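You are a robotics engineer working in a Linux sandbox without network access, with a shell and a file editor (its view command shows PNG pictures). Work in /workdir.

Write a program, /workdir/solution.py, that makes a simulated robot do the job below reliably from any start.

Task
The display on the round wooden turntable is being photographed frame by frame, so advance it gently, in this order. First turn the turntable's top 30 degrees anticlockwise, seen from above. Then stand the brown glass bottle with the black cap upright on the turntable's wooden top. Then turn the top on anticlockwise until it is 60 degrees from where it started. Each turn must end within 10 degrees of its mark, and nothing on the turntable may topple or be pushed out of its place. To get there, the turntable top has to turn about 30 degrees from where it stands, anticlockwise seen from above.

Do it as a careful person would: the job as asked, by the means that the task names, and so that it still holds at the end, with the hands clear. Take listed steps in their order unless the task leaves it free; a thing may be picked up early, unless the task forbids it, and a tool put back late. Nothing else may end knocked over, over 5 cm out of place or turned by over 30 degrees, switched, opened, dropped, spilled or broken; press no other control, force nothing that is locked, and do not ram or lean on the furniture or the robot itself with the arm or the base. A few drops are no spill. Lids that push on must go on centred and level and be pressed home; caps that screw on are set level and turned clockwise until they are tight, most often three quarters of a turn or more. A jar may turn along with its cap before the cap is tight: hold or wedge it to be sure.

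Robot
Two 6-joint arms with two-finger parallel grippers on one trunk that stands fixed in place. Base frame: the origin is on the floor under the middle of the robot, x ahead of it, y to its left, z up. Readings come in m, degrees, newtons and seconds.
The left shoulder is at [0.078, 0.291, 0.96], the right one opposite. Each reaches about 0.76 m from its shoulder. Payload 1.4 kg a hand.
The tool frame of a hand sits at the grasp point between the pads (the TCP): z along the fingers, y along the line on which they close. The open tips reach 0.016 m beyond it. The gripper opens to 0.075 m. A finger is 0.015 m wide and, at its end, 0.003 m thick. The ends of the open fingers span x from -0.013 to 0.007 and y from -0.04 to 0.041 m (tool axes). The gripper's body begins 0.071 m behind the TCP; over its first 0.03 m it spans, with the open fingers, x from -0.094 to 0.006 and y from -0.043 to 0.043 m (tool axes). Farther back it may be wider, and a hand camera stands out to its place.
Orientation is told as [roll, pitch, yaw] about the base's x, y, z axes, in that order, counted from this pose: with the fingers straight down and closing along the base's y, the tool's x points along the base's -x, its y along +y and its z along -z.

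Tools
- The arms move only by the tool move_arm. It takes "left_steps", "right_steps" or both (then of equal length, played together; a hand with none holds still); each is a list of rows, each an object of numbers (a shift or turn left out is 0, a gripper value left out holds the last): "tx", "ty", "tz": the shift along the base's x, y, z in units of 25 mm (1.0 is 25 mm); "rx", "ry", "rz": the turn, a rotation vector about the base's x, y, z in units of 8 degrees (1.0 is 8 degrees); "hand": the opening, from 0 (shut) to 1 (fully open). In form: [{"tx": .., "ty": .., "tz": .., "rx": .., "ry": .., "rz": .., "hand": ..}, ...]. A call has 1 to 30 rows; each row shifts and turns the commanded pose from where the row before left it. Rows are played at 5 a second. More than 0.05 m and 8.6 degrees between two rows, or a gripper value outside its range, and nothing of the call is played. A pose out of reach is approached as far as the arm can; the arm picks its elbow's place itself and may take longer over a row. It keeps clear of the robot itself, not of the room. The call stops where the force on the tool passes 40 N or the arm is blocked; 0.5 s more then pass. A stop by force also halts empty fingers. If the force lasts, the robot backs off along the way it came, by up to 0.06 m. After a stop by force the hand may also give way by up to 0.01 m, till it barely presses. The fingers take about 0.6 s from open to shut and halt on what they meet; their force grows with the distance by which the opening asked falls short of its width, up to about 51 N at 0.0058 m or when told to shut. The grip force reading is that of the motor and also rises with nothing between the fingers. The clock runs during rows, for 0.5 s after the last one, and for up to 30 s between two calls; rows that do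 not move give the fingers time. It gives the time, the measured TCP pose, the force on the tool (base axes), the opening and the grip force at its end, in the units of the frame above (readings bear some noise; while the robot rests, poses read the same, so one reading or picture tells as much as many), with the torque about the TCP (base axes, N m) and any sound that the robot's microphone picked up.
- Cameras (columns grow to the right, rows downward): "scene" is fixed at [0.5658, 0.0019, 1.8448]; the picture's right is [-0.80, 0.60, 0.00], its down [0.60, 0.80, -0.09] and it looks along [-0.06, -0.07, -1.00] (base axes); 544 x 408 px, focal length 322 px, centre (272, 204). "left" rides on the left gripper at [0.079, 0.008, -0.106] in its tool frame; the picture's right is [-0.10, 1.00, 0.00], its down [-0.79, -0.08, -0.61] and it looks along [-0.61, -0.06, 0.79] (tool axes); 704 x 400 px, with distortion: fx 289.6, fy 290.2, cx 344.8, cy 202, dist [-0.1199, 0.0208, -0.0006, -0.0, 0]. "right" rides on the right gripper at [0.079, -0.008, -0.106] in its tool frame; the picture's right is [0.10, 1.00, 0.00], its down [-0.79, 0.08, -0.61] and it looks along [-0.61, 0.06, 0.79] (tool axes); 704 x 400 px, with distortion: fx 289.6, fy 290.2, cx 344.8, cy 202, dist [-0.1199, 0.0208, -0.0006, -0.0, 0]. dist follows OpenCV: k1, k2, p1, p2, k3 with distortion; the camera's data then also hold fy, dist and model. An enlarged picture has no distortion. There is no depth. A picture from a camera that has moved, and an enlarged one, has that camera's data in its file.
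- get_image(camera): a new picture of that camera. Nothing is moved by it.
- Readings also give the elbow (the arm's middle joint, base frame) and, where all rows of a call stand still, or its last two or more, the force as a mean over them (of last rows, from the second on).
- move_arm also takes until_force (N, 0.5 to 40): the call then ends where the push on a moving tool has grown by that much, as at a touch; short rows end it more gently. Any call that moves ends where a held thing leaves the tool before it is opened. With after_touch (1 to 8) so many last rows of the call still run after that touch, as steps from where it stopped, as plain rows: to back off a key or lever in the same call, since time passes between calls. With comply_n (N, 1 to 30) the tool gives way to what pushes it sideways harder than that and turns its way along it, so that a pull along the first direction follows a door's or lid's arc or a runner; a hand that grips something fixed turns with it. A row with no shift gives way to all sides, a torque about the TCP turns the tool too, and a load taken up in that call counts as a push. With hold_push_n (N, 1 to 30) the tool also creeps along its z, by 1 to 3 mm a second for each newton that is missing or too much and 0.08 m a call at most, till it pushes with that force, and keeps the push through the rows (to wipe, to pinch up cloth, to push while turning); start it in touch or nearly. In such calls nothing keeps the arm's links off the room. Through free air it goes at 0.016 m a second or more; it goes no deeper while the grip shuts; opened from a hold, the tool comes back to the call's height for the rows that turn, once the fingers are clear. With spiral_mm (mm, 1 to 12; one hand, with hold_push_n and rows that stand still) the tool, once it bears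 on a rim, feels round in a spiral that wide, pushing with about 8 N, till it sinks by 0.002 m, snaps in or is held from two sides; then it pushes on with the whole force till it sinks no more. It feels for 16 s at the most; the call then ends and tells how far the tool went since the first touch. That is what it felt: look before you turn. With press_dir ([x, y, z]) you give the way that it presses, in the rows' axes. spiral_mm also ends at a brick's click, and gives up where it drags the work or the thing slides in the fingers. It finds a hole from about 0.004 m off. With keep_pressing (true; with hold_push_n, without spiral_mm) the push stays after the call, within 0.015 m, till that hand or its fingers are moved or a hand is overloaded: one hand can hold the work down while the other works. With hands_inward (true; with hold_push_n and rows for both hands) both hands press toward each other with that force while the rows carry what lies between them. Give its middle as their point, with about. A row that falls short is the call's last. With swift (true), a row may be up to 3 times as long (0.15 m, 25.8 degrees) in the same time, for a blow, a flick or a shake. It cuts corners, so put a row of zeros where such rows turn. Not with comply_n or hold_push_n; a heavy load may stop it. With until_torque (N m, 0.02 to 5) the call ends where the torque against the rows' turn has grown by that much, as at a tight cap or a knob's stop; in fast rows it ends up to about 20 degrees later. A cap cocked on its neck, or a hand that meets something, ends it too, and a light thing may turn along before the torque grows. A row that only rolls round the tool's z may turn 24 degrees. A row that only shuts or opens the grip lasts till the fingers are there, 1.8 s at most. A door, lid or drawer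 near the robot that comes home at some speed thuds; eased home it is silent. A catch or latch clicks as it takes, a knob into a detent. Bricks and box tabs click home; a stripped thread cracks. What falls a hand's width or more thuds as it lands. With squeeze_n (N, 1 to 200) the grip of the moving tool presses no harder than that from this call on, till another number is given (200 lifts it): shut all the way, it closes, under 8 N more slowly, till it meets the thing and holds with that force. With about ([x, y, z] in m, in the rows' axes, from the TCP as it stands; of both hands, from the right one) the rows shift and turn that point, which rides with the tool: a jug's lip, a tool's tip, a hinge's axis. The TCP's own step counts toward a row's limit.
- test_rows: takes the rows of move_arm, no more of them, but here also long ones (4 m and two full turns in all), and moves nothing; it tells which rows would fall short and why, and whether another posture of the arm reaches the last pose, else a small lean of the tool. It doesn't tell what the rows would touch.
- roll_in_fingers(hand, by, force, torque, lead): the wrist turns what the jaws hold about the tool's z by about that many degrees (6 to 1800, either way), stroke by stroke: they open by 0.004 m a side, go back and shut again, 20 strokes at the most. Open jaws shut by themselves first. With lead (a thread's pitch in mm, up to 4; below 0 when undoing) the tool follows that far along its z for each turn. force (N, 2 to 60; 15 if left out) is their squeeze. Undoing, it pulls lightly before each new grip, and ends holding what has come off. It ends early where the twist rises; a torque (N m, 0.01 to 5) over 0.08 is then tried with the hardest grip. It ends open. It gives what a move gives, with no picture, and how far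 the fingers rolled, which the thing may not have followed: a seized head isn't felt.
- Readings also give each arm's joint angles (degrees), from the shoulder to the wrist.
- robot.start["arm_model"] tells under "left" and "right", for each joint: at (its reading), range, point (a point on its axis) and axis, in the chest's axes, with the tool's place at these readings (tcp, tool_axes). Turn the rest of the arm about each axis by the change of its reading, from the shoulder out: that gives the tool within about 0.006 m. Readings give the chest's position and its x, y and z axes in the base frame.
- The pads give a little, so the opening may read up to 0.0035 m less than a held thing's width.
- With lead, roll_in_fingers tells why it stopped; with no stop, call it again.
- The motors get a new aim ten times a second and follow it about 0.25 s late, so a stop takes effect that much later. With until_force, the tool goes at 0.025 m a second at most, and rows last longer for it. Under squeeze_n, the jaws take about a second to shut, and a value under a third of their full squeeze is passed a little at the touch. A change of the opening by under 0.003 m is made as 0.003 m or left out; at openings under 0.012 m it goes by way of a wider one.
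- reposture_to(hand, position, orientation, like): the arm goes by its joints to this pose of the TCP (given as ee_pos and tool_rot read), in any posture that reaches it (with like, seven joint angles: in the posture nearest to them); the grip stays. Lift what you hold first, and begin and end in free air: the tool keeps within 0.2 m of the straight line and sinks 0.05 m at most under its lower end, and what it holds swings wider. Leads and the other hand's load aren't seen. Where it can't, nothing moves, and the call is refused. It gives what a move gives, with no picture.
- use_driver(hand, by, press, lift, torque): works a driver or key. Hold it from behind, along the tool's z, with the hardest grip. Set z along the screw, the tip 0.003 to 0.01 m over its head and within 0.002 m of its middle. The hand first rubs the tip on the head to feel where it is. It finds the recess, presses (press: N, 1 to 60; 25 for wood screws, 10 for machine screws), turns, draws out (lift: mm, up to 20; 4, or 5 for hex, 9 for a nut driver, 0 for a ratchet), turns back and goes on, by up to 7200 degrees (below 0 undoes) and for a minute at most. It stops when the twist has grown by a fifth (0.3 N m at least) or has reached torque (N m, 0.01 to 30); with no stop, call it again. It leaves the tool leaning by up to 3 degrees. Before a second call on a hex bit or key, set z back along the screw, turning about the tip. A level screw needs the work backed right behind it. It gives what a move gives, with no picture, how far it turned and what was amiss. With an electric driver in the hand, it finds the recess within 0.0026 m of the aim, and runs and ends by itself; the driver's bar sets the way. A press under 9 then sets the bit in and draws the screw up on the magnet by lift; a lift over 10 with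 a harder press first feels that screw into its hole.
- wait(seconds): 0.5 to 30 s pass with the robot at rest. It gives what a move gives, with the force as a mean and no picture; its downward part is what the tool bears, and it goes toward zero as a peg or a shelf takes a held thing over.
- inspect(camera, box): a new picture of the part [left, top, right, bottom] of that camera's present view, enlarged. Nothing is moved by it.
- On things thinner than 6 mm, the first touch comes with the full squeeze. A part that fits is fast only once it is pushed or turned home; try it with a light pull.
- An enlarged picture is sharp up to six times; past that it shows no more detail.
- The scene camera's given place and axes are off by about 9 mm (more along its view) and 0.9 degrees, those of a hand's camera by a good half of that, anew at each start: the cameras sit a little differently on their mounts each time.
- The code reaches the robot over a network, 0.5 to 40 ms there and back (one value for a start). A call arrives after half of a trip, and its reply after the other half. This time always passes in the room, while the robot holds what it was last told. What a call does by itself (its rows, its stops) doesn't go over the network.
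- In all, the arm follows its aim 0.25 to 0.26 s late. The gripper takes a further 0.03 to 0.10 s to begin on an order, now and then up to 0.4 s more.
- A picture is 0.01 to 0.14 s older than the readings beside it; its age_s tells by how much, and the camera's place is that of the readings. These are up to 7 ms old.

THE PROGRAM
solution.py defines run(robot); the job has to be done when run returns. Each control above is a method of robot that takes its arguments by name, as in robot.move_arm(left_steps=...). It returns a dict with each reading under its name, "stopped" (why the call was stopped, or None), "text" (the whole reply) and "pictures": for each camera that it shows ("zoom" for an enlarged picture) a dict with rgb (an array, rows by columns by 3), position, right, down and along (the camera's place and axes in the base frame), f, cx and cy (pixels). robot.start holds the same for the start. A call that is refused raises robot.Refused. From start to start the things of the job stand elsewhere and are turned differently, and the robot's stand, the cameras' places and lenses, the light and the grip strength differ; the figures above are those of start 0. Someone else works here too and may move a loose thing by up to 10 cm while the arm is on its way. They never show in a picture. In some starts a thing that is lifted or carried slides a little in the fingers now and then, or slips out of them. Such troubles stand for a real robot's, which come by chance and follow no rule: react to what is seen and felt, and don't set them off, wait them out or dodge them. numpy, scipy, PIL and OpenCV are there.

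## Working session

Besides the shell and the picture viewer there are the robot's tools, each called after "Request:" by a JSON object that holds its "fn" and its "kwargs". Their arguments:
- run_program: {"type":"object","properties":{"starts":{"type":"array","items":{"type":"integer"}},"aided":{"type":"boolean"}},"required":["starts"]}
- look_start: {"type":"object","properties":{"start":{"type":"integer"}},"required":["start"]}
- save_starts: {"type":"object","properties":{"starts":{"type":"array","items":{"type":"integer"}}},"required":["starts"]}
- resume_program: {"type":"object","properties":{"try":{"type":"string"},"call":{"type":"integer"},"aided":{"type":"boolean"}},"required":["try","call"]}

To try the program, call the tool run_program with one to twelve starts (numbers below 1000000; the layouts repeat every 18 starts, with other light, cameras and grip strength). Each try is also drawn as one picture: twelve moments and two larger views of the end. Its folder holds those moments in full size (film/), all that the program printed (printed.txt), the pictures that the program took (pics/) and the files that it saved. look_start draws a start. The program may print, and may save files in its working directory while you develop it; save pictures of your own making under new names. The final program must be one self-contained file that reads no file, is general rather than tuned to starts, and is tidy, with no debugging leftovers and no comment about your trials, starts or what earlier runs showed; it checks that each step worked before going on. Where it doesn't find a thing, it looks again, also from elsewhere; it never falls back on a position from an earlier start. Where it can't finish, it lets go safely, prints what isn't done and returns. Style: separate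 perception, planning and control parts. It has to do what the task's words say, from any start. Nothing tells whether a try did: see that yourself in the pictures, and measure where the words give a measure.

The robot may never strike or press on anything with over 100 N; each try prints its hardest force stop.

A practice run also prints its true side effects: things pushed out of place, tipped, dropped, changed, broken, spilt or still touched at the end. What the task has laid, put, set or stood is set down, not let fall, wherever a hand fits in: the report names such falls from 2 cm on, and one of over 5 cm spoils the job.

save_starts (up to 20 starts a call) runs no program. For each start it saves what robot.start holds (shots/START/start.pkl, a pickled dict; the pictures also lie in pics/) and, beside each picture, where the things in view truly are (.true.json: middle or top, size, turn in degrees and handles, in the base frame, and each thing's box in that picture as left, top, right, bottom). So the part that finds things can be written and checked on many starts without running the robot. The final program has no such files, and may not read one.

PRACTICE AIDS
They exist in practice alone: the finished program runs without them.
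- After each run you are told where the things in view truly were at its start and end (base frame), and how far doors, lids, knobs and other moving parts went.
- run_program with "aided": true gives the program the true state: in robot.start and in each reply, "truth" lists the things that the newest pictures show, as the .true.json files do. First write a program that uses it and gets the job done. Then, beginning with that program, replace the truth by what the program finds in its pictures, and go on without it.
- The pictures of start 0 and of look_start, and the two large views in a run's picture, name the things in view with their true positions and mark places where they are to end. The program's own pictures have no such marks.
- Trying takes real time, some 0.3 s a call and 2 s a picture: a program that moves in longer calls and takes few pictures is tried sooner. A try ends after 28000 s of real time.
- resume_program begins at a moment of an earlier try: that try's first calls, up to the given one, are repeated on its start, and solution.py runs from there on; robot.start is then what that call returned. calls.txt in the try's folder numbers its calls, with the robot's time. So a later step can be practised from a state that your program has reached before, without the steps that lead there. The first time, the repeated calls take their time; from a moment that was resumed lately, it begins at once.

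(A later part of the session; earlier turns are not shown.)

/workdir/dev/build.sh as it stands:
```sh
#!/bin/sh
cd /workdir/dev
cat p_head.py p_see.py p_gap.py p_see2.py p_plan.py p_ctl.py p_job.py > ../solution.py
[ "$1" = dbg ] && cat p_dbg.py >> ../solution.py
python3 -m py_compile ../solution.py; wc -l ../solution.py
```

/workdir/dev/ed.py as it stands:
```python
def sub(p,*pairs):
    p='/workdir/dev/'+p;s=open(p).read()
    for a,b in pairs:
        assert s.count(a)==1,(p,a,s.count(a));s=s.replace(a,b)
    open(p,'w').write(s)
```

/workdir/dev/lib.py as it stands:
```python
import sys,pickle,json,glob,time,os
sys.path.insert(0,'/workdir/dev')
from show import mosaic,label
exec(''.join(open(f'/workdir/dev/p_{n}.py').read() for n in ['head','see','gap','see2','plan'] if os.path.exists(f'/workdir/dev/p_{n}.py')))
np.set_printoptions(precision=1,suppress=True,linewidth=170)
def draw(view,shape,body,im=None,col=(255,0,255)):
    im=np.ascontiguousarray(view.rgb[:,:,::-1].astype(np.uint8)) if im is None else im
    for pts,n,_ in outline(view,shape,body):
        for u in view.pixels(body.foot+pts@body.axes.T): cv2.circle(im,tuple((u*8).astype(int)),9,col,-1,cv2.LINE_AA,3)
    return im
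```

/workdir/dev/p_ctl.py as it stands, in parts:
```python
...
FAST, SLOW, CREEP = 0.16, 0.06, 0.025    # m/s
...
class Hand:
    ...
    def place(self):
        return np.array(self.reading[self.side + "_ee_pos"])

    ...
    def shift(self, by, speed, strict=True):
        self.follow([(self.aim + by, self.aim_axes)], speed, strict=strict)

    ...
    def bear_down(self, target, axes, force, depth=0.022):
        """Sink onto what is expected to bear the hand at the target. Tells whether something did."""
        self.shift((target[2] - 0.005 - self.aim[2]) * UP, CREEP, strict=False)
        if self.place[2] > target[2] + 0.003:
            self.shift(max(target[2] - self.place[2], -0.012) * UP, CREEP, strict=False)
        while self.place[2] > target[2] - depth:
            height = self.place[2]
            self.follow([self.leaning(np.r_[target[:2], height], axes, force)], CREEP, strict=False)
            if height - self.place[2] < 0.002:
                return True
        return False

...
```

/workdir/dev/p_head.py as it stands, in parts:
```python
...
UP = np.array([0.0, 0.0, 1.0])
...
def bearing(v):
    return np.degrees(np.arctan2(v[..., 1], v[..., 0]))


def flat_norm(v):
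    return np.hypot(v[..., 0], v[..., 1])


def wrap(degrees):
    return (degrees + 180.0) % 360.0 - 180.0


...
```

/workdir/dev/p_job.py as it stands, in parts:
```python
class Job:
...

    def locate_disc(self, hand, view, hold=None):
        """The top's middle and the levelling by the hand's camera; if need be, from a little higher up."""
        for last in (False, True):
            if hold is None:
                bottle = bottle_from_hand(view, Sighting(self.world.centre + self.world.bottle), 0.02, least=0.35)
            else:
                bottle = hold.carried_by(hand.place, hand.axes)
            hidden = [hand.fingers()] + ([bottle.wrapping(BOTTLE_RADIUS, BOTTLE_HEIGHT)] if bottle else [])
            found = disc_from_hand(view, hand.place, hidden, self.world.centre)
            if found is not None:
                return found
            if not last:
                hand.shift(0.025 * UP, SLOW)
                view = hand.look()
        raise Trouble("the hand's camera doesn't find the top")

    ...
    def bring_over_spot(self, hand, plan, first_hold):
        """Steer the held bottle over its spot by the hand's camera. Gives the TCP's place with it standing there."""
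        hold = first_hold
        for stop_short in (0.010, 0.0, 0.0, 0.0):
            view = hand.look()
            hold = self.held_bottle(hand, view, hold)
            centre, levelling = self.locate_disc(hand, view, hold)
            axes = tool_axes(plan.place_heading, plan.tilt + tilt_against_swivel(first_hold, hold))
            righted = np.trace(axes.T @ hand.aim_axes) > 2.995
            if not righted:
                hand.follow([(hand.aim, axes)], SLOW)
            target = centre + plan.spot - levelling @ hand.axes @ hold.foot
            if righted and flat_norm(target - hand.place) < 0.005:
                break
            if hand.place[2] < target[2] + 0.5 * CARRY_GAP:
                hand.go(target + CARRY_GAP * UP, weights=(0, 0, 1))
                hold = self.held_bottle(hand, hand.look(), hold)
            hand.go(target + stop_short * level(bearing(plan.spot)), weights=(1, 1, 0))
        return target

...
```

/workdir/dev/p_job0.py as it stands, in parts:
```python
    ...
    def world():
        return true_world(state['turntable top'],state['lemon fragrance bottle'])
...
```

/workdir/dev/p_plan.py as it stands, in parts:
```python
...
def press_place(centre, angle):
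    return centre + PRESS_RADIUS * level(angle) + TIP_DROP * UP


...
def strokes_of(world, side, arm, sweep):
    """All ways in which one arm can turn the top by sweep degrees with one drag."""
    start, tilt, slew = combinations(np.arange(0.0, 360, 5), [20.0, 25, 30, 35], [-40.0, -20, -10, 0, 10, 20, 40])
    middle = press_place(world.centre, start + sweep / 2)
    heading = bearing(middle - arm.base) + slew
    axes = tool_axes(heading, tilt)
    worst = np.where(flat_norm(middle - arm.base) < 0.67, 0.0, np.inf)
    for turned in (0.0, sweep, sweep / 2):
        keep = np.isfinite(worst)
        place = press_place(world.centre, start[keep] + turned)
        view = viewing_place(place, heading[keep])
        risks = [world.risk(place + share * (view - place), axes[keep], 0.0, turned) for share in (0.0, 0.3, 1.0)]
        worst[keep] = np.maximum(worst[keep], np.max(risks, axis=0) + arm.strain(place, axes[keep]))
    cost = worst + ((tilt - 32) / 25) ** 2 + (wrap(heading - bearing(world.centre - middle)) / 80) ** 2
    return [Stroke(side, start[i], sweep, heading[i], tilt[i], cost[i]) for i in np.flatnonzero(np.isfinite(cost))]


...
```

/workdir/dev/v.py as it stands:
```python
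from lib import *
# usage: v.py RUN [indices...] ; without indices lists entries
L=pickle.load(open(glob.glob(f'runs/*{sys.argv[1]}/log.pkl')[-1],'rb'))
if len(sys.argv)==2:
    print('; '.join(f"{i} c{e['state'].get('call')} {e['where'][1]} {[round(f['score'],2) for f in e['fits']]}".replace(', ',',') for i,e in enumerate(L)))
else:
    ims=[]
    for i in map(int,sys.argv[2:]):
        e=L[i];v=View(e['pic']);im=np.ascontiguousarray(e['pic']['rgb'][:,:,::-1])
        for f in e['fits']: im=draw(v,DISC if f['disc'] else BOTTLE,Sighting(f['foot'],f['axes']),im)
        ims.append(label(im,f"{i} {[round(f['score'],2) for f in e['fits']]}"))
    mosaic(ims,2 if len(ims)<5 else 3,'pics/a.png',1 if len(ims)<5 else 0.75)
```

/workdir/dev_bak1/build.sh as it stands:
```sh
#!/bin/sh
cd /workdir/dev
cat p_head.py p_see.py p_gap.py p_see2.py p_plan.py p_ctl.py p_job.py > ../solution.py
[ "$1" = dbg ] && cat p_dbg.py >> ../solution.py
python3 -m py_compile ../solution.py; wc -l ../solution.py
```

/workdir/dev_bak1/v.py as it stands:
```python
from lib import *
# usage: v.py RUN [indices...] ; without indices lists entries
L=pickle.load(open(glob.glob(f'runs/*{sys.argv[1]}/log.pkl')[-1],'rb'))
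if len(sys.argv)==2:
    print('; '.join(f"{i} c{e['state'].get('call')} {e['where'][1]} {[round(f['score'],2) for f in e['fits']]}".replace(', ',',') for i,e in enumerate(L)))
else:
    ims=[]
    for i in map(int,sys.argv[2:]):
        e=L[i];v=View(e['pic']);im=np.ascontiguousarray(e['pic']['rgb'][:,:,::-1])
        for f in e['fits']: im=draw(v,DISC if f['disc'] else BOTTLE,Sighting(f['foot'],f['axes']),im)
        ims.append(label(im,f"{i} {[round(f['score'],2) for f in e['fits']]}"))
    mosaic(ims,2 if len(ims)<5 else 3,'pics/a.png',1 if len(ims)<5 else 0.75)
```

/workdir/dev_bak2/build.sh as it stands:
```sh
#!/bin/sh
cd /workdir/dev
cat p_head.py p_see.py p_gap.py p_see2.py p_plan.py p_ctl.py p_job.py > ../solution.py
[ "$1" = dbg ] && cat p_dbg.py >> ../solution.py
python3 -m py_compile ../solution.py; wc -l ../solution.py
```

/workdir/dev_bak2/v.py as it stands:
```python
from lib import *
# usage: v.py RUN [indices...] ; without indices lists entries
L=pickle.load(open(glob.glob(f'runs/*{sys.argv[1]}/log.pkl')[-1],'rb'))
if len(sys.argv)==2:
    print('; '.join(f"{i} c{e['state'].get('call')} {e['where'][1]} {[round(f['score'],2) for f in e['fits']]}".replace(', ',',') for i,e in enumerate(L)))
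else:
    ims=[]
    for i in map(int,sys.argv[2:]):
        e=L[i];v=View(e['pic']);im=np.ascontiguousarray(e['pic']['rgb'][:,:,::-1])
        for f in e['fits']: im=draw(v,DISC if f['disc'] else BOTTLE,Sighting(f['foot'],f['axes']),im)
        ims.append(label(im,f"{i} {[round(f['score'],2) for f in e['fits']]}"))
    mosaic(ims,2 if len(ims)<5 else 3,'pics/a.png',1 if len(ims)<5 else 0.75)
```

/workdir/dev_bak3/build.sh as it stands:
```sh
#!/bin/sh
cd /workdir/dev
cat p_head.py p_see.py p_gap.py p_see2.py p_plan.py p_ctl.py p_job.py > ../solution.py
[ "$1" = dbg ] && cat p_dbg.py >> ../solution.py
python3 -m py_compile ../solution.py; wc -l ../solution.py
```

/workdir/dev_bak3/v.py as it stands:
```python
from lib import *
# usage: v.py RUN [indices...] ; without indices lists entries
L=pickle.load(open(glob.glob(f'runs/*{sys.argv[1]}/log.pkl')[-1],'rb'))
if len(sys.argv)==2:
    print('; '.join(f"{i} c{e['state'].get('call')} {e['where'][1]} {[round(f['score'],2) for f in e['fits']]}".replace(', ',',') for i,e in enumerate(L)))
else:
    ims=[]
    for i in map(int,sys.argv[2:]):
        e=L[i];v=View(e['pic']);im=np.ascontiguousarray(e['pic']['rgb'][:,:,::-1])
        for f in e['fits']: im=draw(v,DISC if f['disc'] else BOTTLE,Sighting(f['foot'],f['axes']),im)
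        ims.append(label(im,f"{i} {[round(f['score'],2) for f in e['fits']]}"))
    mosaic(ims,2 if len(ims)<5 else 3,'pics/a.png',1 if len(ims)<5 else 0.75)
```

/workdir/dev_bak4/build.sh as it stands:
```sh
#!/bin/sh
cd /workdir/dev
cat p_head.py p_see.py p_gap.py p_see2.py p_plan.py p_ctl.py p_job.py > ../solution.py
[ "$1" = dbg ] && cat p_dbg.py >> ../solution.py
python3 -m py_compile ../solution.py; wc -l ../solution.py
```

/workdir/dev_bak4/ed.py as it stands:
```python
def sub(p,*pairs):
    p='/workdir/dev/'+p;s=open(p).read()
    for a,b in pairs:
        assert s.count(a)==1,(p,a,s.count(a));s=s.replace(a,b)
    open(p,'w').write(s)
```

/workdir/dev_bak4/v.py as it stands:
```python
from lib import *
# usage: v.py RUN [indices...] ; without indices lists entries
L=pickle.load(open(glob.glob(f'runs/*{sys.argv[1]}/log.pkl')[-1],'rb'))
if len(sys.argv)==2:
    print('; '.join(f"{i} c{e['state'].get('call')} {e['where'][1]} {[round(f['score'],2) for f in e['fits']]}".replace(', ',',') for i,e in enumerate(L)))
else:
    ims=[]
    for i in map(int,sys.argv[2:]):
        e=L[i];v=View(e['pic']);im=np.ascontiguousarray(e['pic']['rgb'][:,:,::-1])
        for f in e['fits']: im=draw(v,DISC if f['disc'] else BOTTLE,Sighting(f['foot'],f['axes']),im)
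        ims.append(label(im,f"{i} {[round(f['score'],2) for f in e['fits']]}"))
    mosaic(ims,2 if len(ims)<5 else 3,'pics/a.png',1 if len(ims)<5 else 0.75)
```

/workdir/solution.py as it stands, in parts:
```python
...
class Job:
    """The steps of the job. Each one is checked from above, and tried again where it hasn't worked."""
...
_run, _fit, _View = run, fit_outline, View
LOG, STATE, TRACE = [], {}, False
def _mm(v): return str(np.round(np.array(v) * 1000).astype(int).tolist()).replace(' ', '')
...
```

```bash
cd /workdir; python3 dev/v.py 040_start181; cat runs/040_start181/holds.txt; dev/build.sh dbg; sed -i 's/^LOG, STATE, TRACE = \[\], {}, False/LOG, STATE, TRACE = [], {}, True/' solution.py; cat >> solution.py <<'E'
def _stop(self, hand, plan): raise KeyError
Job.transfer = _stop
_r2 = run
def run(robot):
    with suppress(KeyError): _r2(robot)
E
```

```text
0 c3 survey [0.94,0.33,0.24,0.31]; 1 c4 close_up [1.03,0.37,0.28,0.1,0.29]; 2 c5 close_up [0.71]; 3 c8 look [0.74,0.71,0.72,0.73,0.72,0.73,0.72]; 4 c9 close_up [0.7]; 5 c19 survey [0.95,0.32,0.29,0.3]; 6 c20 close_up [1.02,0.33,0.25,0.1,0.28]; 7 c21 close_up [0.72]; 8 c24 close_up [0.1]; 9 c25 look [0.81]; 10 c27 look [0.72]; 11 c29 look [0.64]; 12 c33 look [0.45]; 13 c36 look [0.52,0.46,0.46,0.39,0.4,0.47,0.46]; 14 c39 look [0.49]; 15 c41 look [0.51,-0.0,0.0,-0.0,0.0,0.01,0.0]; 16 c43 look [0.26,0.28,0.28,0.27,0.25,0.26]; 17 c66 survey [0.84,0.31,0.41,0.3]; 18 c67 close_up [1.02,0.77,0.2,0.1,0.28]; 19 c68 close_up [0.72]; 20 c71 look [0.66,0.8,0.8,0.8,0.8,0.8,0.8]; 21 c82 survey [0.69,0.31,0.28,0.41]; 22 c83 close_up [1.02,0.69,0.25,0.1,0.28]; 23 c84 close_up [0.63]
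33 0.0448 [-4,4,4] -11.1 1.5 0.45 None 
36 0.0448 [-4,4,3] -11.4 2.0 0.52 None 
39 0.0448 [-2,3,2] -9.0 2.3 0.49 None 
41 0.0448 [-4,4,4] -11.3 1.5 0.51 None 
1360 ../solution.py
```

Request:
{"fn": "run_program", "kwargs": {"starts": [145], "aided": true}}

```text
start 145: the program ran to its end; ended at 50 s after 34 calls; force stops 0; side effects: none; picture: runs/041_start145/film.png
truly, at the start (base frame, m): turntable top middle [0.455, -0.481, 0.767], turned to 155.0 degrees (shut 0.0, open 360.0); lemon fragrance bottle middle [0.231, -0.344, 0.79], turned -110.0 degrees; fragrance bottle cap middle [0.231, -0.344, 0.836], turned -110.0 degrees; dropper cap middle [0.392, -0.405, 0.855], turned -112.0 degrees; dye bottle middle [0.392, -0.405, 0.82], turned -112.0 degrees; dropper cap middle [0.49, -0.371, 0.855], turned -175.0 degrees; wax succulent middle [0.434, -0.444, 0.819], turned -161.0 degrees; dropper cap middle [0.371, -0.513, 0.855], turned -84.0 degrees; wax leaf middle [0.413, -0.466, 0.815], turned 100.0 degrees; wax succulent middle [0.456, -0.43, 0.819], turned 132.0 degrees; wax succulent middle [0.43, -0.465, 0.817], turned -95.0 degrees; dye bottle middle [0.49, -0.371, 0.82], turned -175.0 degrees; wax succulent middle [0.421, -0.485, 0.817], turned -28.0 degrees; dye bottle middle [0.371, -0.513, 0.82], turned -84.0 degrees; wax succulent middle [0.461, -0.456, 0.821], turned -70.0 degrees; wax succulent middle [0.482, -0.434, 0.819], turned 64.0 degrees
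truly, at the end (base frame, m): turntable top middle [0.455, -0.481, 0.767], turned to 182.8 degrees (shut 0.0, open 360.0); lemon fragrance bottle middle [0.231, -0.344, 0.79], turned -110.0 degrees; wooden turntable top [0.455, -0.481, 0.776], turned -42.0 degrees; spray trigger middle [0.253, -0.669, 0.936], turned to -0.0 degrees (shut 0.0, open 22.0); fragrance bottle cap middle [0.231, -0.344, 0.836], turned -110.0 degrees; spray head middle [0.221, -0.686, 0.864], turned 118.0 degrees; dropper cap middle [0.364, -0.443, 0.855], turned -84.0 degrees; dye bottle middle [0.364, -0.443, 0.82], turned -84.0 degrees; dropper cap middle [0.396, -0.548, 0.855], turned -56.0 degrees; plastic beaker middle [0.129, -0.615, 0.772], turned -40.0 degrees; wax leaf middle [0.41, -0.487, 0.815], turned 128.0 degrees; spray bottle middle [0.216, -0.689, 0.809], turned 118.0 degrees; dye bottle middle [0.396, -0.548, 0.82], turned -56.0 degrees; number four scale tare button middle [0.012, -0.468, 0.761], slid to -0.0 (shut 0.0, open 0.001); number four scale middle [0.037, -0.539, 0.75], turned -135.0 degrees; wax succulent middle [0.419, -0.458, 0.819], turned -133.0 degrees
truly, parts that move: turntable top turns from 0 (shut) to 360 (open) degrees: 155 at the start, 144.9 to 182.8 on the way, 182.8 at the end; spray trigger turns from 0 (shut) to 22 (open) degrees: -0 at the start, -0 to -0 on the way, -0 at the end; number four scale tare button slides from 0 (shut) to 1 (open) mm: -0 at the start, -0 to -0 on the way, -0 at the end
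  c6 surv 0.0 155.0 [-225,133,-36] [-224,137,23]0 e104 f4
   right 105.0 30.0 -43.6 35.0 2.0
  c9 rece [1,-1]
  c19 bear True [8,2,9]
  c33 surv 27.5 182.8 [-225,133,-36] [-224,137,23]0 e105 f19
```

```bash
cd /workdir; cat runs/041_start145/trace.txt; python3 dev/v.py 040_start181 12 13 15 16
```

```text
12 drag g ang 105.2 r 179 z 63 now 155.0 [-0.3, -35.1, -43.6] [-4.2, 0.3, 0.1] [6, 13, 0, 129, 13, 116, 44]
14 shift settle ang 104.2 r 178 z 62 now 155.0 [-0.4, -35.1, -43.5] [-2.3, -0.2, -0.4] [6, 14, 0, 129, 13, 116, 44]
16 shift bear_down ang 98.1 r 178 z 33 now 150.3 [3.4, -37.5, -45.7] [-0.6, 0.0, 5.8] [6, 20, 0, 130, 2, 116, 44]
18 shift bear_down ang 93.6 r 177 z 33 now 144.9 [6.9, -39.6, -48.0] [-0.3, 0.3, 9.5] [6, 21, 0, 130, -3, 116, 44]
20 bear_down g ang 101.4 r 178 z 32 now 153.6 [0.9, -36.0, -43.9] [-1.7, -0.1, 9.7] [6, 20, 0, 130, 4, 116, 44]
22 drag g ang 128.1 r 175 z 32 now 179.9 [1.8, -36.0, -43.2] [-2.3, 4.9, 17.1] [-1, 6, 0, 150, -5, 112, 36]
24 shift drag ang 130.7 r 175 z 33 now 182.4 [1.3, -36.1, -43.0] [-1.0, 5.8, 17.8] [-2, 5, 0, 151, -5, 112, 35]
26 relax drag ang 130.4 r 174 z 35 now 182.8 [0.7, -35.4, -43.9] [-2.4, -0.7, 2.3] [-2, 5, 0, 150, -3, 112, 36]
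28 drag g ang 128.0 r 165 z 41 now 182.8 [1.6, -37.3, -45.0] [2.1, 0.2, -0.6] [-2, 5, 0, 148, -4, 113, 36]
```

View /workdir/pics/a.png

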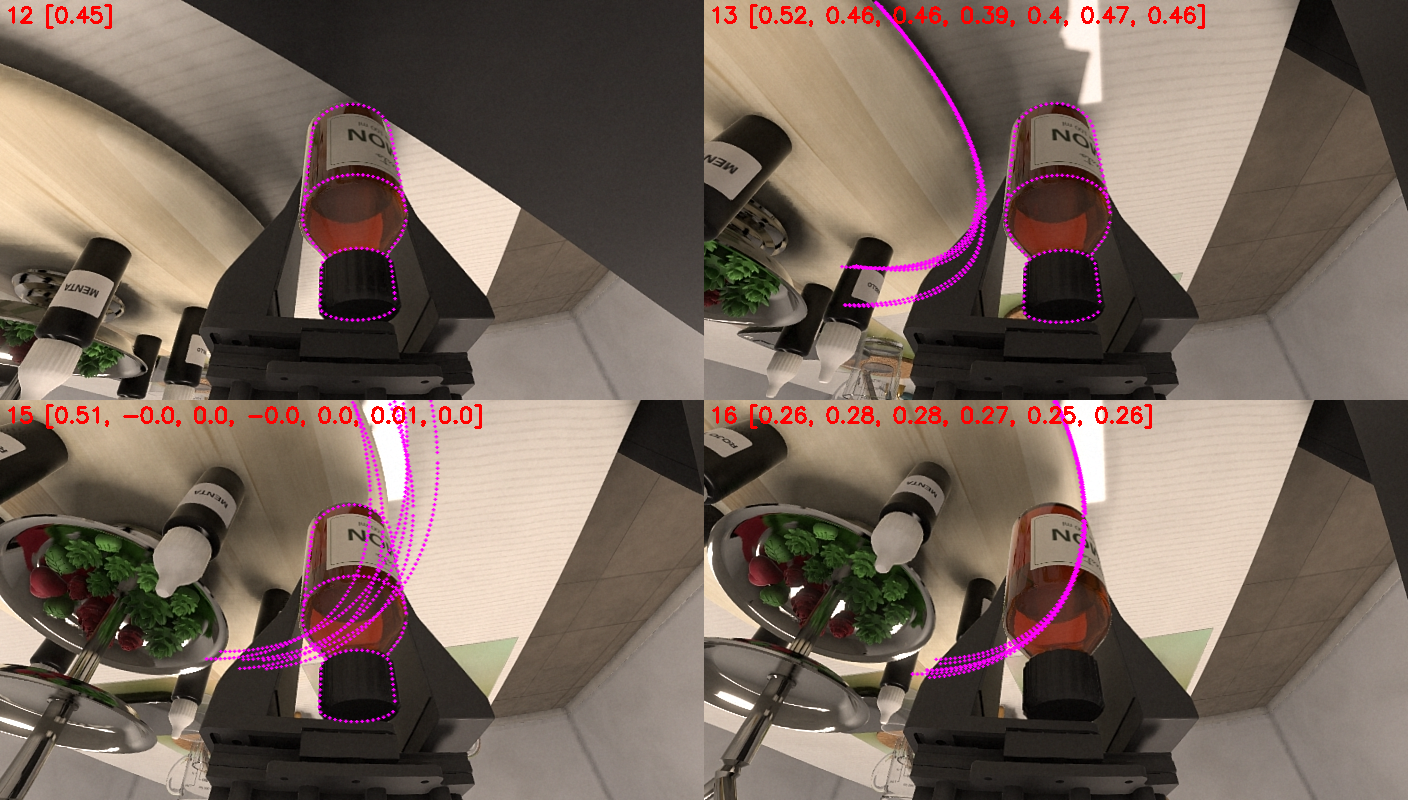

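```bash
cd /workdir/dev; python3 - <<'E'
from ed import sub
sub('p_ctl.py',
("""        if self.place[2] > target[2] + 0.003:
""", """        skidding = flat_norm(self.place - target) > 0.012
        if self.place[2] > target[2] + 0.003 and not skidding:
"""))
sub('p_plan.py',
("""    cost = worst + ((tilt - 32) / 25) ** 2 + (wrap(heading - bearing(world.centre - middle)) / 80) ** 2
""", """    # Under load the fingertips skid away from the shoulder, which is not to turn the top.
    skid = np.sin(np.radians(bearing(press_place(world.centre, start) - arm.base) - start)) ** 2
    cost = worst + skid + ((tilt - 32) / 25) ** 2 + (wrap(heading - bearing(world.centre - middle)) / 80) ** 2
"""))
sub('p_job.py',
("""    def locate_disc(self, hand, view, hold=None):
        \"\"\"The top's middle and the levelling by the hand's camera; if need be, from a little higher up.\"\"\"
""", """    def locate_disc(self, hand, view, hold=None, just_seen=None):
        \"\"\"The top's middle and the levelling by the hand's camera; if need be, from a little higher up.\"\"\"
"""),
("""hidden, self.world.centre)
            if found is not None:""", """hidden, self.world.centre) or just_seen
            if found is not None:"""),
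("""        hold = first_hold
        for stop_short""", """        hold, disc = first_hold, None
        for stop_short"""),
("""            centre, levelling = self.locate_disc(hand, view, hold)
""", """            centre, levelling = disc = self.locate_disc(hand, view, hold, just_seen=disc)
"""))
E
cd ..; python3 dev/t21.py > /tmp/after2.txt; diff <(sed 's/ [0-9]*s$//; s/ c[0-9.]*//g' /tmp/after.txt) <(sed 's/ [0-9]*s$//; s/ c[0-9.]*//g' /tmp/after2.txt); dev/build.sh dbg
```

```text
2c2
< 1 | r215+30 t35 e102 g36 | Tr t10 h31>32 @132 e122 room45 g[25  8] | r190+30 t35 e121 g35
---
> 1 | r215+30 t35 e102 g36 | Tr t0 h31>44 @138 e118 room39 g[32  7] | r190+30 t35 e121 g35
8c8
< 7 | r215+30 t35 e86 g35 | Tr t45 h15>-3 @180 e100 room43 g[47 28] | r225+30 t35 e75 g35
---
> 7 | r210+30 t35 e89 g32 | Tr t45 h15>-3 @180 e100 room43 g[47 28] | r225+30 t35 e75 g35
1363 ../solution.py
```

```bash
cd /workdir/dev; python3 - <<'E'
from ed import sub
sub('p_ctl.py',
("""        self.shift((target[2] - 0.005 - self.aim[2]) * UP, CREEP, strict=False)
        skidding = flat_norm(self.place - target) > 0.012
""", """        above = self.place
        self.shift((target[2] - 0.005 - self.aim[2]) * UP, CREEP, strict=False)
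        skidding = flat_norm(self.place - above) > 0.012
"""))
E
cd ..; dev/build.sh dbg
```

```text
1364 ../solution.py
```

Request:
{"fn": "run_program", "kwargs": {"starts": [145,181,127], "aided": true}}

```text
start 145: the program ran to its end; ended at 155 s after 108 calls; force stops 0; side effects: none; picture: runs/042_start145/film.png
truly, at the start (base frame, m): turntable top middle [0.455, -0.481, 0.767], turned to 155.0 degrees (shut 0.0, open 360.0); lemon fragrance bottle middle [0.231, -0.344, 0.79], turned -110.0 degrees; fragrance bottle cap middle [0.231, -0.344, 0.836], turned -110.0 degrees; dropper cap middle [0.392, -0.405, 0.855], turned -112.0 degrees; dye bottle middle [0.392, -0.405, 0.82], turned -112.0 degrees; dropper cap middle [0.49, -0.371, 0.855], turned -175.0 degrees; wax succulent middle [0.434, -0.444, 0.819], turned -161.0 degrees; dropper cap middle [0.371, -0.513, 0.855], turned -84.0 degrees; wax leaf middle [0.413, -0.466, 0.815], turned 100.0 degrees; wax succulent middle [0.456, -0.43, 0.819], turned 132.0 degrees; wax succulent middle [0.43, -0.465, 0.817], turned -95.0 degrees; dye bottle middle [0.49, -0.371, 0.82], turned -175.0 degrees; wax succulent middle [0.421, -0.485, 0.817], turned -28.0 degrees; dye bottle middle [0.371, -0.513, 0.82], turned -84.0 degrees; wax succulent middle [0.461, -0.456, 0.821], turned -70.0 degrees; wax succulent middle [0.482, -0.434, 0.819], turned 64.0 degrees
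truly, at the end (base frame, m): turntable top middle [0.455, -0.481, 0.767], turned to 212.6 degrees (shut 0.0, open 360.0); lemon fragrance bottle middle [0.328, -0.564, 0.826], turned 121.0 degrees; spray trigger middle [0.253, -0.669, 0.936], turned to -0.0 degrees (shut 0.0, open 22.0); fragrance bottle cap middle [0.328, -0.564, 0.872], turned 121.0 degrees; spray head middle [0.221, -0.686, 0.864], turned 118.0 degrees; dropper cap middle [0.357, -0.494, 0.855], turned -54.0 degrees; dropper cap middle [0.381, -0.392, 0.855], turned -117.0 degrees; dye bottle middle [0.357, -0.494, 0.82], turned -54.0 degrees; plastic beaker middle [0.129, -0.615, 0.772], turned -40.0 degrees; dye bottle middle [0.381, -0.392, 0.82], turned -117.0 degrees; wax succulent middle [0.412, -0.479, 0.819], turned -103.0 degrees; wax succulent middle [0.412, -0.453, 0.819], turned -171.0 degrees; spray bottle middle [0.216, -0.689, 0.809], turned 118.0 degrees; number four scale tare button middle [0.012, -0.468, 0.761], slid to -0.0 (shut 0.0, open 0.001); number four scale middle [0.037, -0.539, 0.75], turned -135.0 degrees; wax leaf middle [0.419, -0.508, 0.815], turned 158.0 degrees
truly, parts that move: turntable top turns from 0 (shut) to 360 (open) degrees: 155 at the start, 150 to 217.1 on the way, 212.6 at the end; spray trigger turns from 0 (shut) to 22 (open) degrees: -0 at the start, -0 to -0 on the way, -0 at the end; number four scale tare button slides from 0 (shut) to 1 (open) mm: -0 at the start, -0 to -0 on the way, -0 at the end; number four scale power button slides from 0 (shut) to 1 (open) mm: -0 at the start, -0 to -0 on the way, -0 at the end
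  c6 surv 0.0 155.0 [-225,133,-36] [-224,137,23]0 e104 f6
   right 105.0 30.0 -43.6 35.0 2.9
  c9 rece [1,-1]
  c14 bear True [11,2,9]
  c22 surv 26.5 181.7 [-225,133,-36] [-224,137,23]0 e105 f14
   right 30.0 -85.9 -40.5 132 14.7
  c31 right hand out of reach, approached as far as the arm can: row 1 (row 1: the arm would meet the robot's body; short by 0.006 m and 0.0 degrees)
This step is begun anew: the right arm was stopped: out of reach
  c32 right hand out of reach, approached as far as the arm can: row 2 (row 2: the arm would meet the robot's body; short by 0.006 m and 0.0 degrees)
  c37 surv 26.5 181.7 [-225,133,-36] [-224,137,23]0 e105 f4
   right 0.0 34.1 -126.1 -174 18.9
  c84 bear True [-1,-2,-5]
  c91 surv 27.0 182.0 [-151,-9,0] [-152,-7,59]0 e104 f6
   right 130.0 33.0 -55.9 35.0 2.4
  c94 rece [1,-1]
  c99 bear True [6,-2,6]
  c108 surv 57.5 212.6 [-126,-85,0] [-127,-83,59]0 e105 f14
Done: the top stands at 57.5 degrees with the bottle on it.

start 181: the program ran to its end; ended at 112 s after 68 calls; force stops 0; side effects: none; picture: runs/042_start181/film.png
truly, at the start (base frame, m): turntable top middle [0.455, -0.481, 0.767], turned to 155.0 degrees (shut 0.0, open 360.0); lemon fragrance bottle middle [0.231, -0.344, 0.79], turned -110.0 degrees; fragrance bottle cap middle [0.231, -0.344, 0.836], turned -110.0 degrees; dropper cap middle [0.392, -0.405, 0.855], turned -112.0 degrees; dye bottle middle [0.392, -0.405, 0.82], turned -112.0 degrees; dropper cap middle [0.371, -0.513, 0.855], turned -84.0 degrees; wax leaf middle [0.413, -0.466, 0.815], turned 100.0 degrees; wax succulent middle [0.434, -0.444, 0.819], turned -161.0 degrees; dropper cap middle [0.49, -0.371, 0.855], turned -175.0 degrees; wax succulent middle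 [0.43, -0.465, 0.817], turned -95.0 degrees; wax succulent middle [0.456, -0.43, 0.819], turned 132.0 degrees; dye bottle middle [0.371, -0.513, 0.82], turned -84.0 degrees; wax succulent middle [0.421, -0.485, 0.817], turned -28.0 degrees; wax succulent middle [0.461, -0.456, 0.821], turned -70.0 degrees; dye bottle middle [0.49, -0.371, 0.82], turned -175.0 degrees; wax succulent middle [0.444, -0.483, 0.818], turned 39.0 degrees
truly, at the end (base frame, m): turntable top middle [0.455, -0.481, 0.767], turned to 218.8 degrees (shut 0.0, open 360.0); lemon fragrance bottle middle [0.307, -0.46, 0.826], turned -32.0 degrees; wooden turntable top [0.455, -0.481, 0.776], turned -6.0 degrees; fragrance bottle cap middle [0.307, -0.46, 0.872], turned -32.0 degrees; spray trigger middle [0.253, -0.669, 0.936], turned to -0.0 degrees (shut 0.0, open 22.0); spray head middle [0.221, -0.686, 0.864], turned 118.0 degrees; dropper cap middle [0.359, -0.504, 0.855], turned -48.0 degrees; dropper cap middle [0.372, -0.401, 0.855], turned -111.0 degrees; dye bottle middle [0.359, -0.504, 0.82], turned -48.0 degrees; plastic beaker middle [0.129, -0.615, 0.772], turned -40.0 degrees; dye bottle middle [0.372, -0.401, 0.82], turned -111.0 degrees; spray bottle middle [0.216, -0.689, 0.809], turned 118.0 degrees; number four scale middle [0.037, -0.539, 0.75], turned -135.0 degrees; wax succulent middle [0.409, -0.457, 0.819], turned -164.0 degrees; wax succulent middle [0.412, -0.484, 0.819], turned -97.0 degrees; wax leaf middle [0.422, -0.512, 0.815], turned 164.0 degrees
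truly, parts that move: turntable top turns from 0 (shut) to 360 (open) degrees: 155 at the start, 149.5 to 218.8 on the way, 218.8 at the end; spray trigger turns from 0 (shut) to 22 (open) degrees: -0 at the start, -0 to -0 on the way, -0 at the end; number four scale tare button slides from 0 (shut) to 1 (open) mm: -0 at the start, -0 to -0 on the way, -0 at the end
  c5 surv 0.0 155.0 [-221,138,-36] [-224,137,23]0 e104 f3
   right 100.0 30.0 -45.5 35.0 2.4
  c8 rece [3,-4]
  c13 bear True [8,2,4]
  c21 surv 27.0 182.1 [-221,138,-36] [-224,137,23]0 e105 f14
   right 0.0 28.6 73.9 135 15.0
  c45 bear True [2,-2,3]
  c52 surv 28.5 183.5 [-106,103,0] [-109,102,59]0 e104 f6
   right 190.0 31.5 -8.0 35.0 1.9
  c55 rece [0,0]
  c59 bear True [2,-7,0]
  c68 surv 64.0 218.8 [-146,21,0] [-148,21,59]0 e105 f8
Done: the top stands at 64.0 degrees with the bottle on it.

start 127: the program ran to its end; ended at 149 s after 99 calls; force stops 0; side effects: none; picture: runs/042_start127/film.png
truly, at the start (base frame, m): turntable top middle [0.455, -0.481, 0.767], turned to 155.0 degrees (shut 0.0, open 360.0); lemon fragrance bottle middle [0.231, -0.344, 0.79], turned -110.0 degrees; wooden turntable top [0.455, -0.481, 0.776], turned -70.0 degrees; fragrance bottle cap middle [0.231, -0.344, 0.836], turned -110.0 degrees; dropper cap middle [0.392, -0.405, 0.855], turned -112.0 degrees; dye bottle middle [0.392, -0.405, 0.82], turned -112.0 degrees; dropper cap middle [0.49, -0.371, 0.855], turned -175.0 degrees; wax succulent middle [0.434, -0.444, 0.819], turned -161.0 degrees; dropper cap middle [0.371, -0.513, 0.855], turned -84.0 degrees; wax leaf middle [0.413, -0.466, 0.815], turned 100.0 degrees; wax succulent middle [0.456, -0.43, 0.819], turned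 132.0 degrees; dye bottle middle [0.49, -0.371, 0.82], turned -175.0 degrees; wax succulent middle [0.43, -0.465, 0.817], turned -95.0 degrees; wax succulent middle [0.421, -0.485, 0.817], turned -28.0 degrees; dye bottle middle [0.371, -0.513, 0.82], turned -84.0 degrees; wax succulent middle [0.461, -0.456, 0.821], turned -70.0 degrees
truly, at the end (base frame, m): turntable top middle [0.455, -0.481, 0.767], turned to 214.1 degrees (shut 0.0, open 360.0); lemon fragrance bottle middle [0.361, -0.6, 0.826], turned -160.0 degrees; spray trigger middle [0.253, -0.669, 0.936], turned to -0.0 degrees (shut 0.0, open 22.0); spray head middle [0.221, -0.686, 0.864], turned 118.0 degrees; dropper cap middle [0.357, -0.496, 0.855], turned -53.0 degrees; fragrance bottle cap middle [0.361, -0.6, 0.872], turned -160.0 degrees; dropper cap middle [0.379, -0.394, 0.855], turned -116.0 degrees; dye bottle middle [0.357, -0.496, 0.82], turned -53.0 degrees; plastic beaker middle [0.129, -0.615, 0.772], turned -40.0 degrees; dye bottle middle [0.379, -0.394, 0.82], turned -116.0 degrees; spray bottle middle [0.216, -0.689, 0.809], turned 118.0 degrees; wax succulent middle [0.412, -0.48, 0.819], turned -102.0 degrees; wax succulent middle [0.412, -0.454, 0.819], turned -169.0 degrees; number four scale middle [0.037, -0.539, 0.75], turned -135.0 degrees; wax leaf middle [0.42, -0.509, 0.815], turned 159.0 degrees; wax succulent middle [0.428, -0.494, 0.817], turned -36.0 degrees
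truly, parts that move: turntable top turns from 0 (shut) to 360 (open) degrees: 155 at the start, 150 to 215.1 on the way, 214.1 at the end; spray trigger turns from 0 (shut) to 22 (open) degrees: -0 at the start, -0 to -0 on the way, -0 at the end; number four scale tare button slides from 0 (shut) to 1 (open) mm: -0 at the start, -0 to -0 on the way, -0 at the end
  c5 surv 0.0 155.0 [-224,135,-36] [-224,137,23]0 e105 f4
   right 105.0 30.0 -45.2 35.0 3.0
  c8 rece [0,0]
  c14 bear True [7,2,3]
  c22 surv 28.0 183.0 [-224,135,-36] [-224,137,23]0 e105 f13
   right 10.0 32.0 -70.3 -168 19.7
This step is begun anew: the bottle has slid down in the fingers
  c41 bear True [0,0,0]
  c48 surv 28.0 183.0 [-231,-25,-36] [-234,-23,23]0 e105 f6
   right 30.0 -6.6 18.2 -162 11.0
  c63 rece [-5,-14]
  c76 bear True [3,-6,1]
  c83 surv 28.0 182.7 [-139,-54,0] [-142,-53,59]0 e105 f7
   right 130.0 32.0 -61.0 35.0 2.1
  c86 rece [0,0]
  c90 bear True [0,0,-1]
  c99 surv 59.0 214.1 [-90,-119,0] [-94,-119,59]0 e105 f10
Done: the top stands at 59.0 degrees with the bottle on it.
```

```bash
cd /workdir; cat runs/038_start131/printed.txt runs/038_start131/holds.txt; grep -l "left the tool" runs/*/printed.txt | while read f; do echo $f $(grep -c "^  c.*left the tool" $f); done
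```

```text
  c6 surv 0.0 None [-292,-54,-36] None e105 f7
   left 145.0 30.0 -25.3 35.0 2.9
  c9 rece [2,-1]
  c15 bear True [7,-2,6]
  c25 surv 29.0 None [-292,-54,-36] None e50 f9
   right 45.0 30.6 47.4 -135 13.2
  c42 rece [14,-12]
  c44 stopped in row 3 (right hand): the held thing left the tool; the commanded pose is now the measured one
This step is begun anew: the right arm was stopped: stopped in row 3 (right hand): the held thing left the tool; the commanded pose is now the measured one
  c46 bear True [0,-1,-1]
  c54 surv 29.0 None [-303,-64,-36] None e105 f6
   right 45.0 57.9 31.7 -138 15.7
  c70 rece [-3,6]
  c73 stopped in row 14 (right hand): the held thing left the tool; the commanded pose is now the measured one
This step is begun anew: the right arm was stopped: stopped in row 14 (right hand): the held thing left the tool; the commanded pose is now the measured one
  c75 bear True [-1,0,-1]
  c83 surv 29.0 None [-230,-137,-36] None e101 f8
   right 45.0 2.3 32.9 -141 14.5
  c102 rece [4,-10]
  c105 stopped in row 9 (right hand): the held thing left the tool; the commanded pose is now the measured one
This step is begun anew: the right arm was stopped: stopped in row 9 (right hand): the held thing left the tool; the commanded pose is now the measured one
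  c107 bear True [-1,-1,-1]
  c115 surv 29.0 None [-188,-151,-36] None e96 f7
   right 45.0 -31.7 33.3 -147 14.0
  c131 rece [1,0]
  c146 bear True [3,0,-4]
  c153 surv 28.5 None [-124,-83,0] None e58 f15
   right 180.0 31.5 22.7 35.0 3.1
  c156 rece [-5,-2]
  c159 bear True [0,2,1]
  c169 surv 61.5 None [-59,-139,0] None e54 f12
Done: the top stands at 61.5 degrees with the bottle on it.
42 0.0449 [3,-1,-1] -48.6 -1.1 0.53 None 
70 0.0452 [3,-1,0] -45.8 -2.0 0.50 None 
102 0.0441 [1,-1,2] -46.6 -0.9 0.48 None 
131 0.0452 [0,0,0] -48.2 0.1 0.51 None 
136 0.0452 [1,-1,-1] -47.6 0.1 0.50 None 
139 0.0452 [2,-1,-2] -44.6 -0.4 0.52 None 
142 0.0452 [1,-1,-1] -47.4 0.2 0.53 None 
144 0.0452 [1,-1,-2] -47.7 0.1 0.56 None 
runs/012_start9/printed.txt 0
runs/013_start9/printed.txt 0
runs/022_start5/printed.txt 1
runs/030_start3/printed.txt 1
runs/032_start3/printed.txt 1
runs/034_start23/printed.txt 2
runs/036_start120/printed.txt 0
runs/038_start131/printed.txt 3
```

View /workdir/runs/038_start131/film.png

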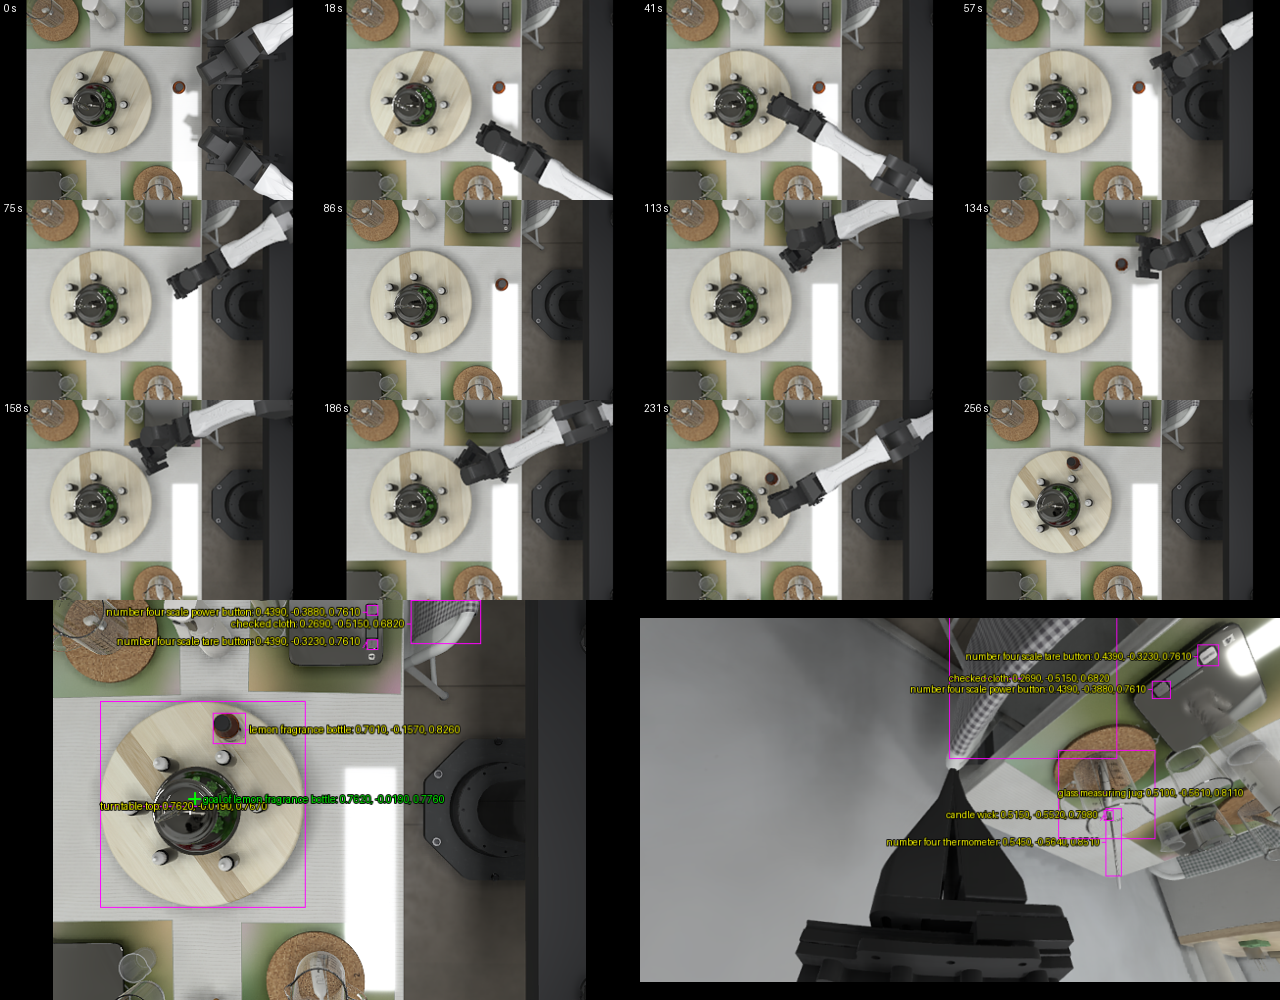

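```bash
cd /workdir; dev/build.sh; cp solution.py final_v2.py; awk 'length>120{print FILENAME": "FNR}' solution.py; python3 -m pyflakes solution.py 2>&1 | head; grep -n -i -E "open\(|pickle|truth|debug|trial|layout|start [0-9]" solution.py; grep -n "print(" solution.py; grep -n "#" solution.py | grep -v "=====" 
```

```text
1300 ../solution.py
python3.13: No module named pyflakes
1039:        self.open()
1048:    def open(self):
1162:        hand.open()
1140:            print("This step is begun anew:", trouble)
1296:        print(f"Done: the top stands at {job.world.turned:.1f} degrees with the bottle on it.")
1300:        print(f"Not done: {'; '.join(job.steps_left())} ({trouble}).")
12:# The job (degrees).
17:# Sizes of the things (m). The tiers of the stand in the top's middle are (radius, height over the top).
26:AHEAD = np.array([0.5, 0.0, TOP_Z])    # the searches are centred here, in front of the robot
71:# Perception
75:DISC_SEEN, BOTTLE_SEEN, GRAIN_SEEN = 0.35, 0.22, 0.35    # least scores that count as a find
140:# A shape lists its convex parts, the foremost last: (radius, height) pairs, edge samples, the edge's look.
392:        self.correction = np.zeros(3)    # from where this camera sees the top to where the hands find it
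497:# Planning
500:PRESS_RADIUS = 0.169      # where the fingertips bear on the top
501:SPOT_RADIUS = 0.150       # where the bottle is stood
502:TIP_DROP = 0.017          # height of the TCP over a surface that the tips touch
503:GRIP_HEIGHT = 0.052       # height of the TCP over the bottle's foot
504:CAP_HEIGHT = 0.096        # the same for a pinch of its cap
505:PAD_MIDDLE = np.array([-0.003, 0.0, -0.008])    # tool frame: the bottle's axis is to pass through here
506:APPROACH = 0.115          # length of the straight way in to a grasp
507:GATE_RADIUS = 0.240       # where the bottle rises from the table's height to the top's
508:CARRY_GAP = 0.019         # air under the carried bottle
509:MOST_SLIDE = 0.012        # farther down in the fingers, it would be held by its shoulder
513:BENCH = (0.170, 0.450, 0.845)   # the robot's own bench: front x, half width, top z
514:PEDESTAL = (0.057, 1.0)         # the column on which an arm turns: radius, top z
522:    STIFFNESS = np.array([80.0, 80.0, 80.0, 10.0, 10.0, 10.0])    # N m / rad
612:    turned: float                # degrees since the start
613:    display: GapMap              # distance to the things that stand on the top
614:    clutter: GapMap              # distance to the work places around the turntable
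615:    bottle: np.ndarray = None    # its foot, where it stands
616:    fallen: Sighting = None      # its pose, where it lies
812:    # Under load the fingertips skid away from the shoulder, which is not to turn the top.
907:# Control
911:FAST, SLOW, CREEP = 0.16, 0.06, 0.025    # m/s
912:DRAG_FORCE, SET_FORCE = 7.0, 3.0         # N
913:FULL_GRIP, LOOSE_GRIP = 200.0, 3.0       # N
1197:        if not self.failures and self.overhead.bottle_at(self.world.bottle) is None:    # once only: the arm may hide it
1236:        with suppress(Trouble):    # the robot may take the swing for a loss of the bottle, and stop
```

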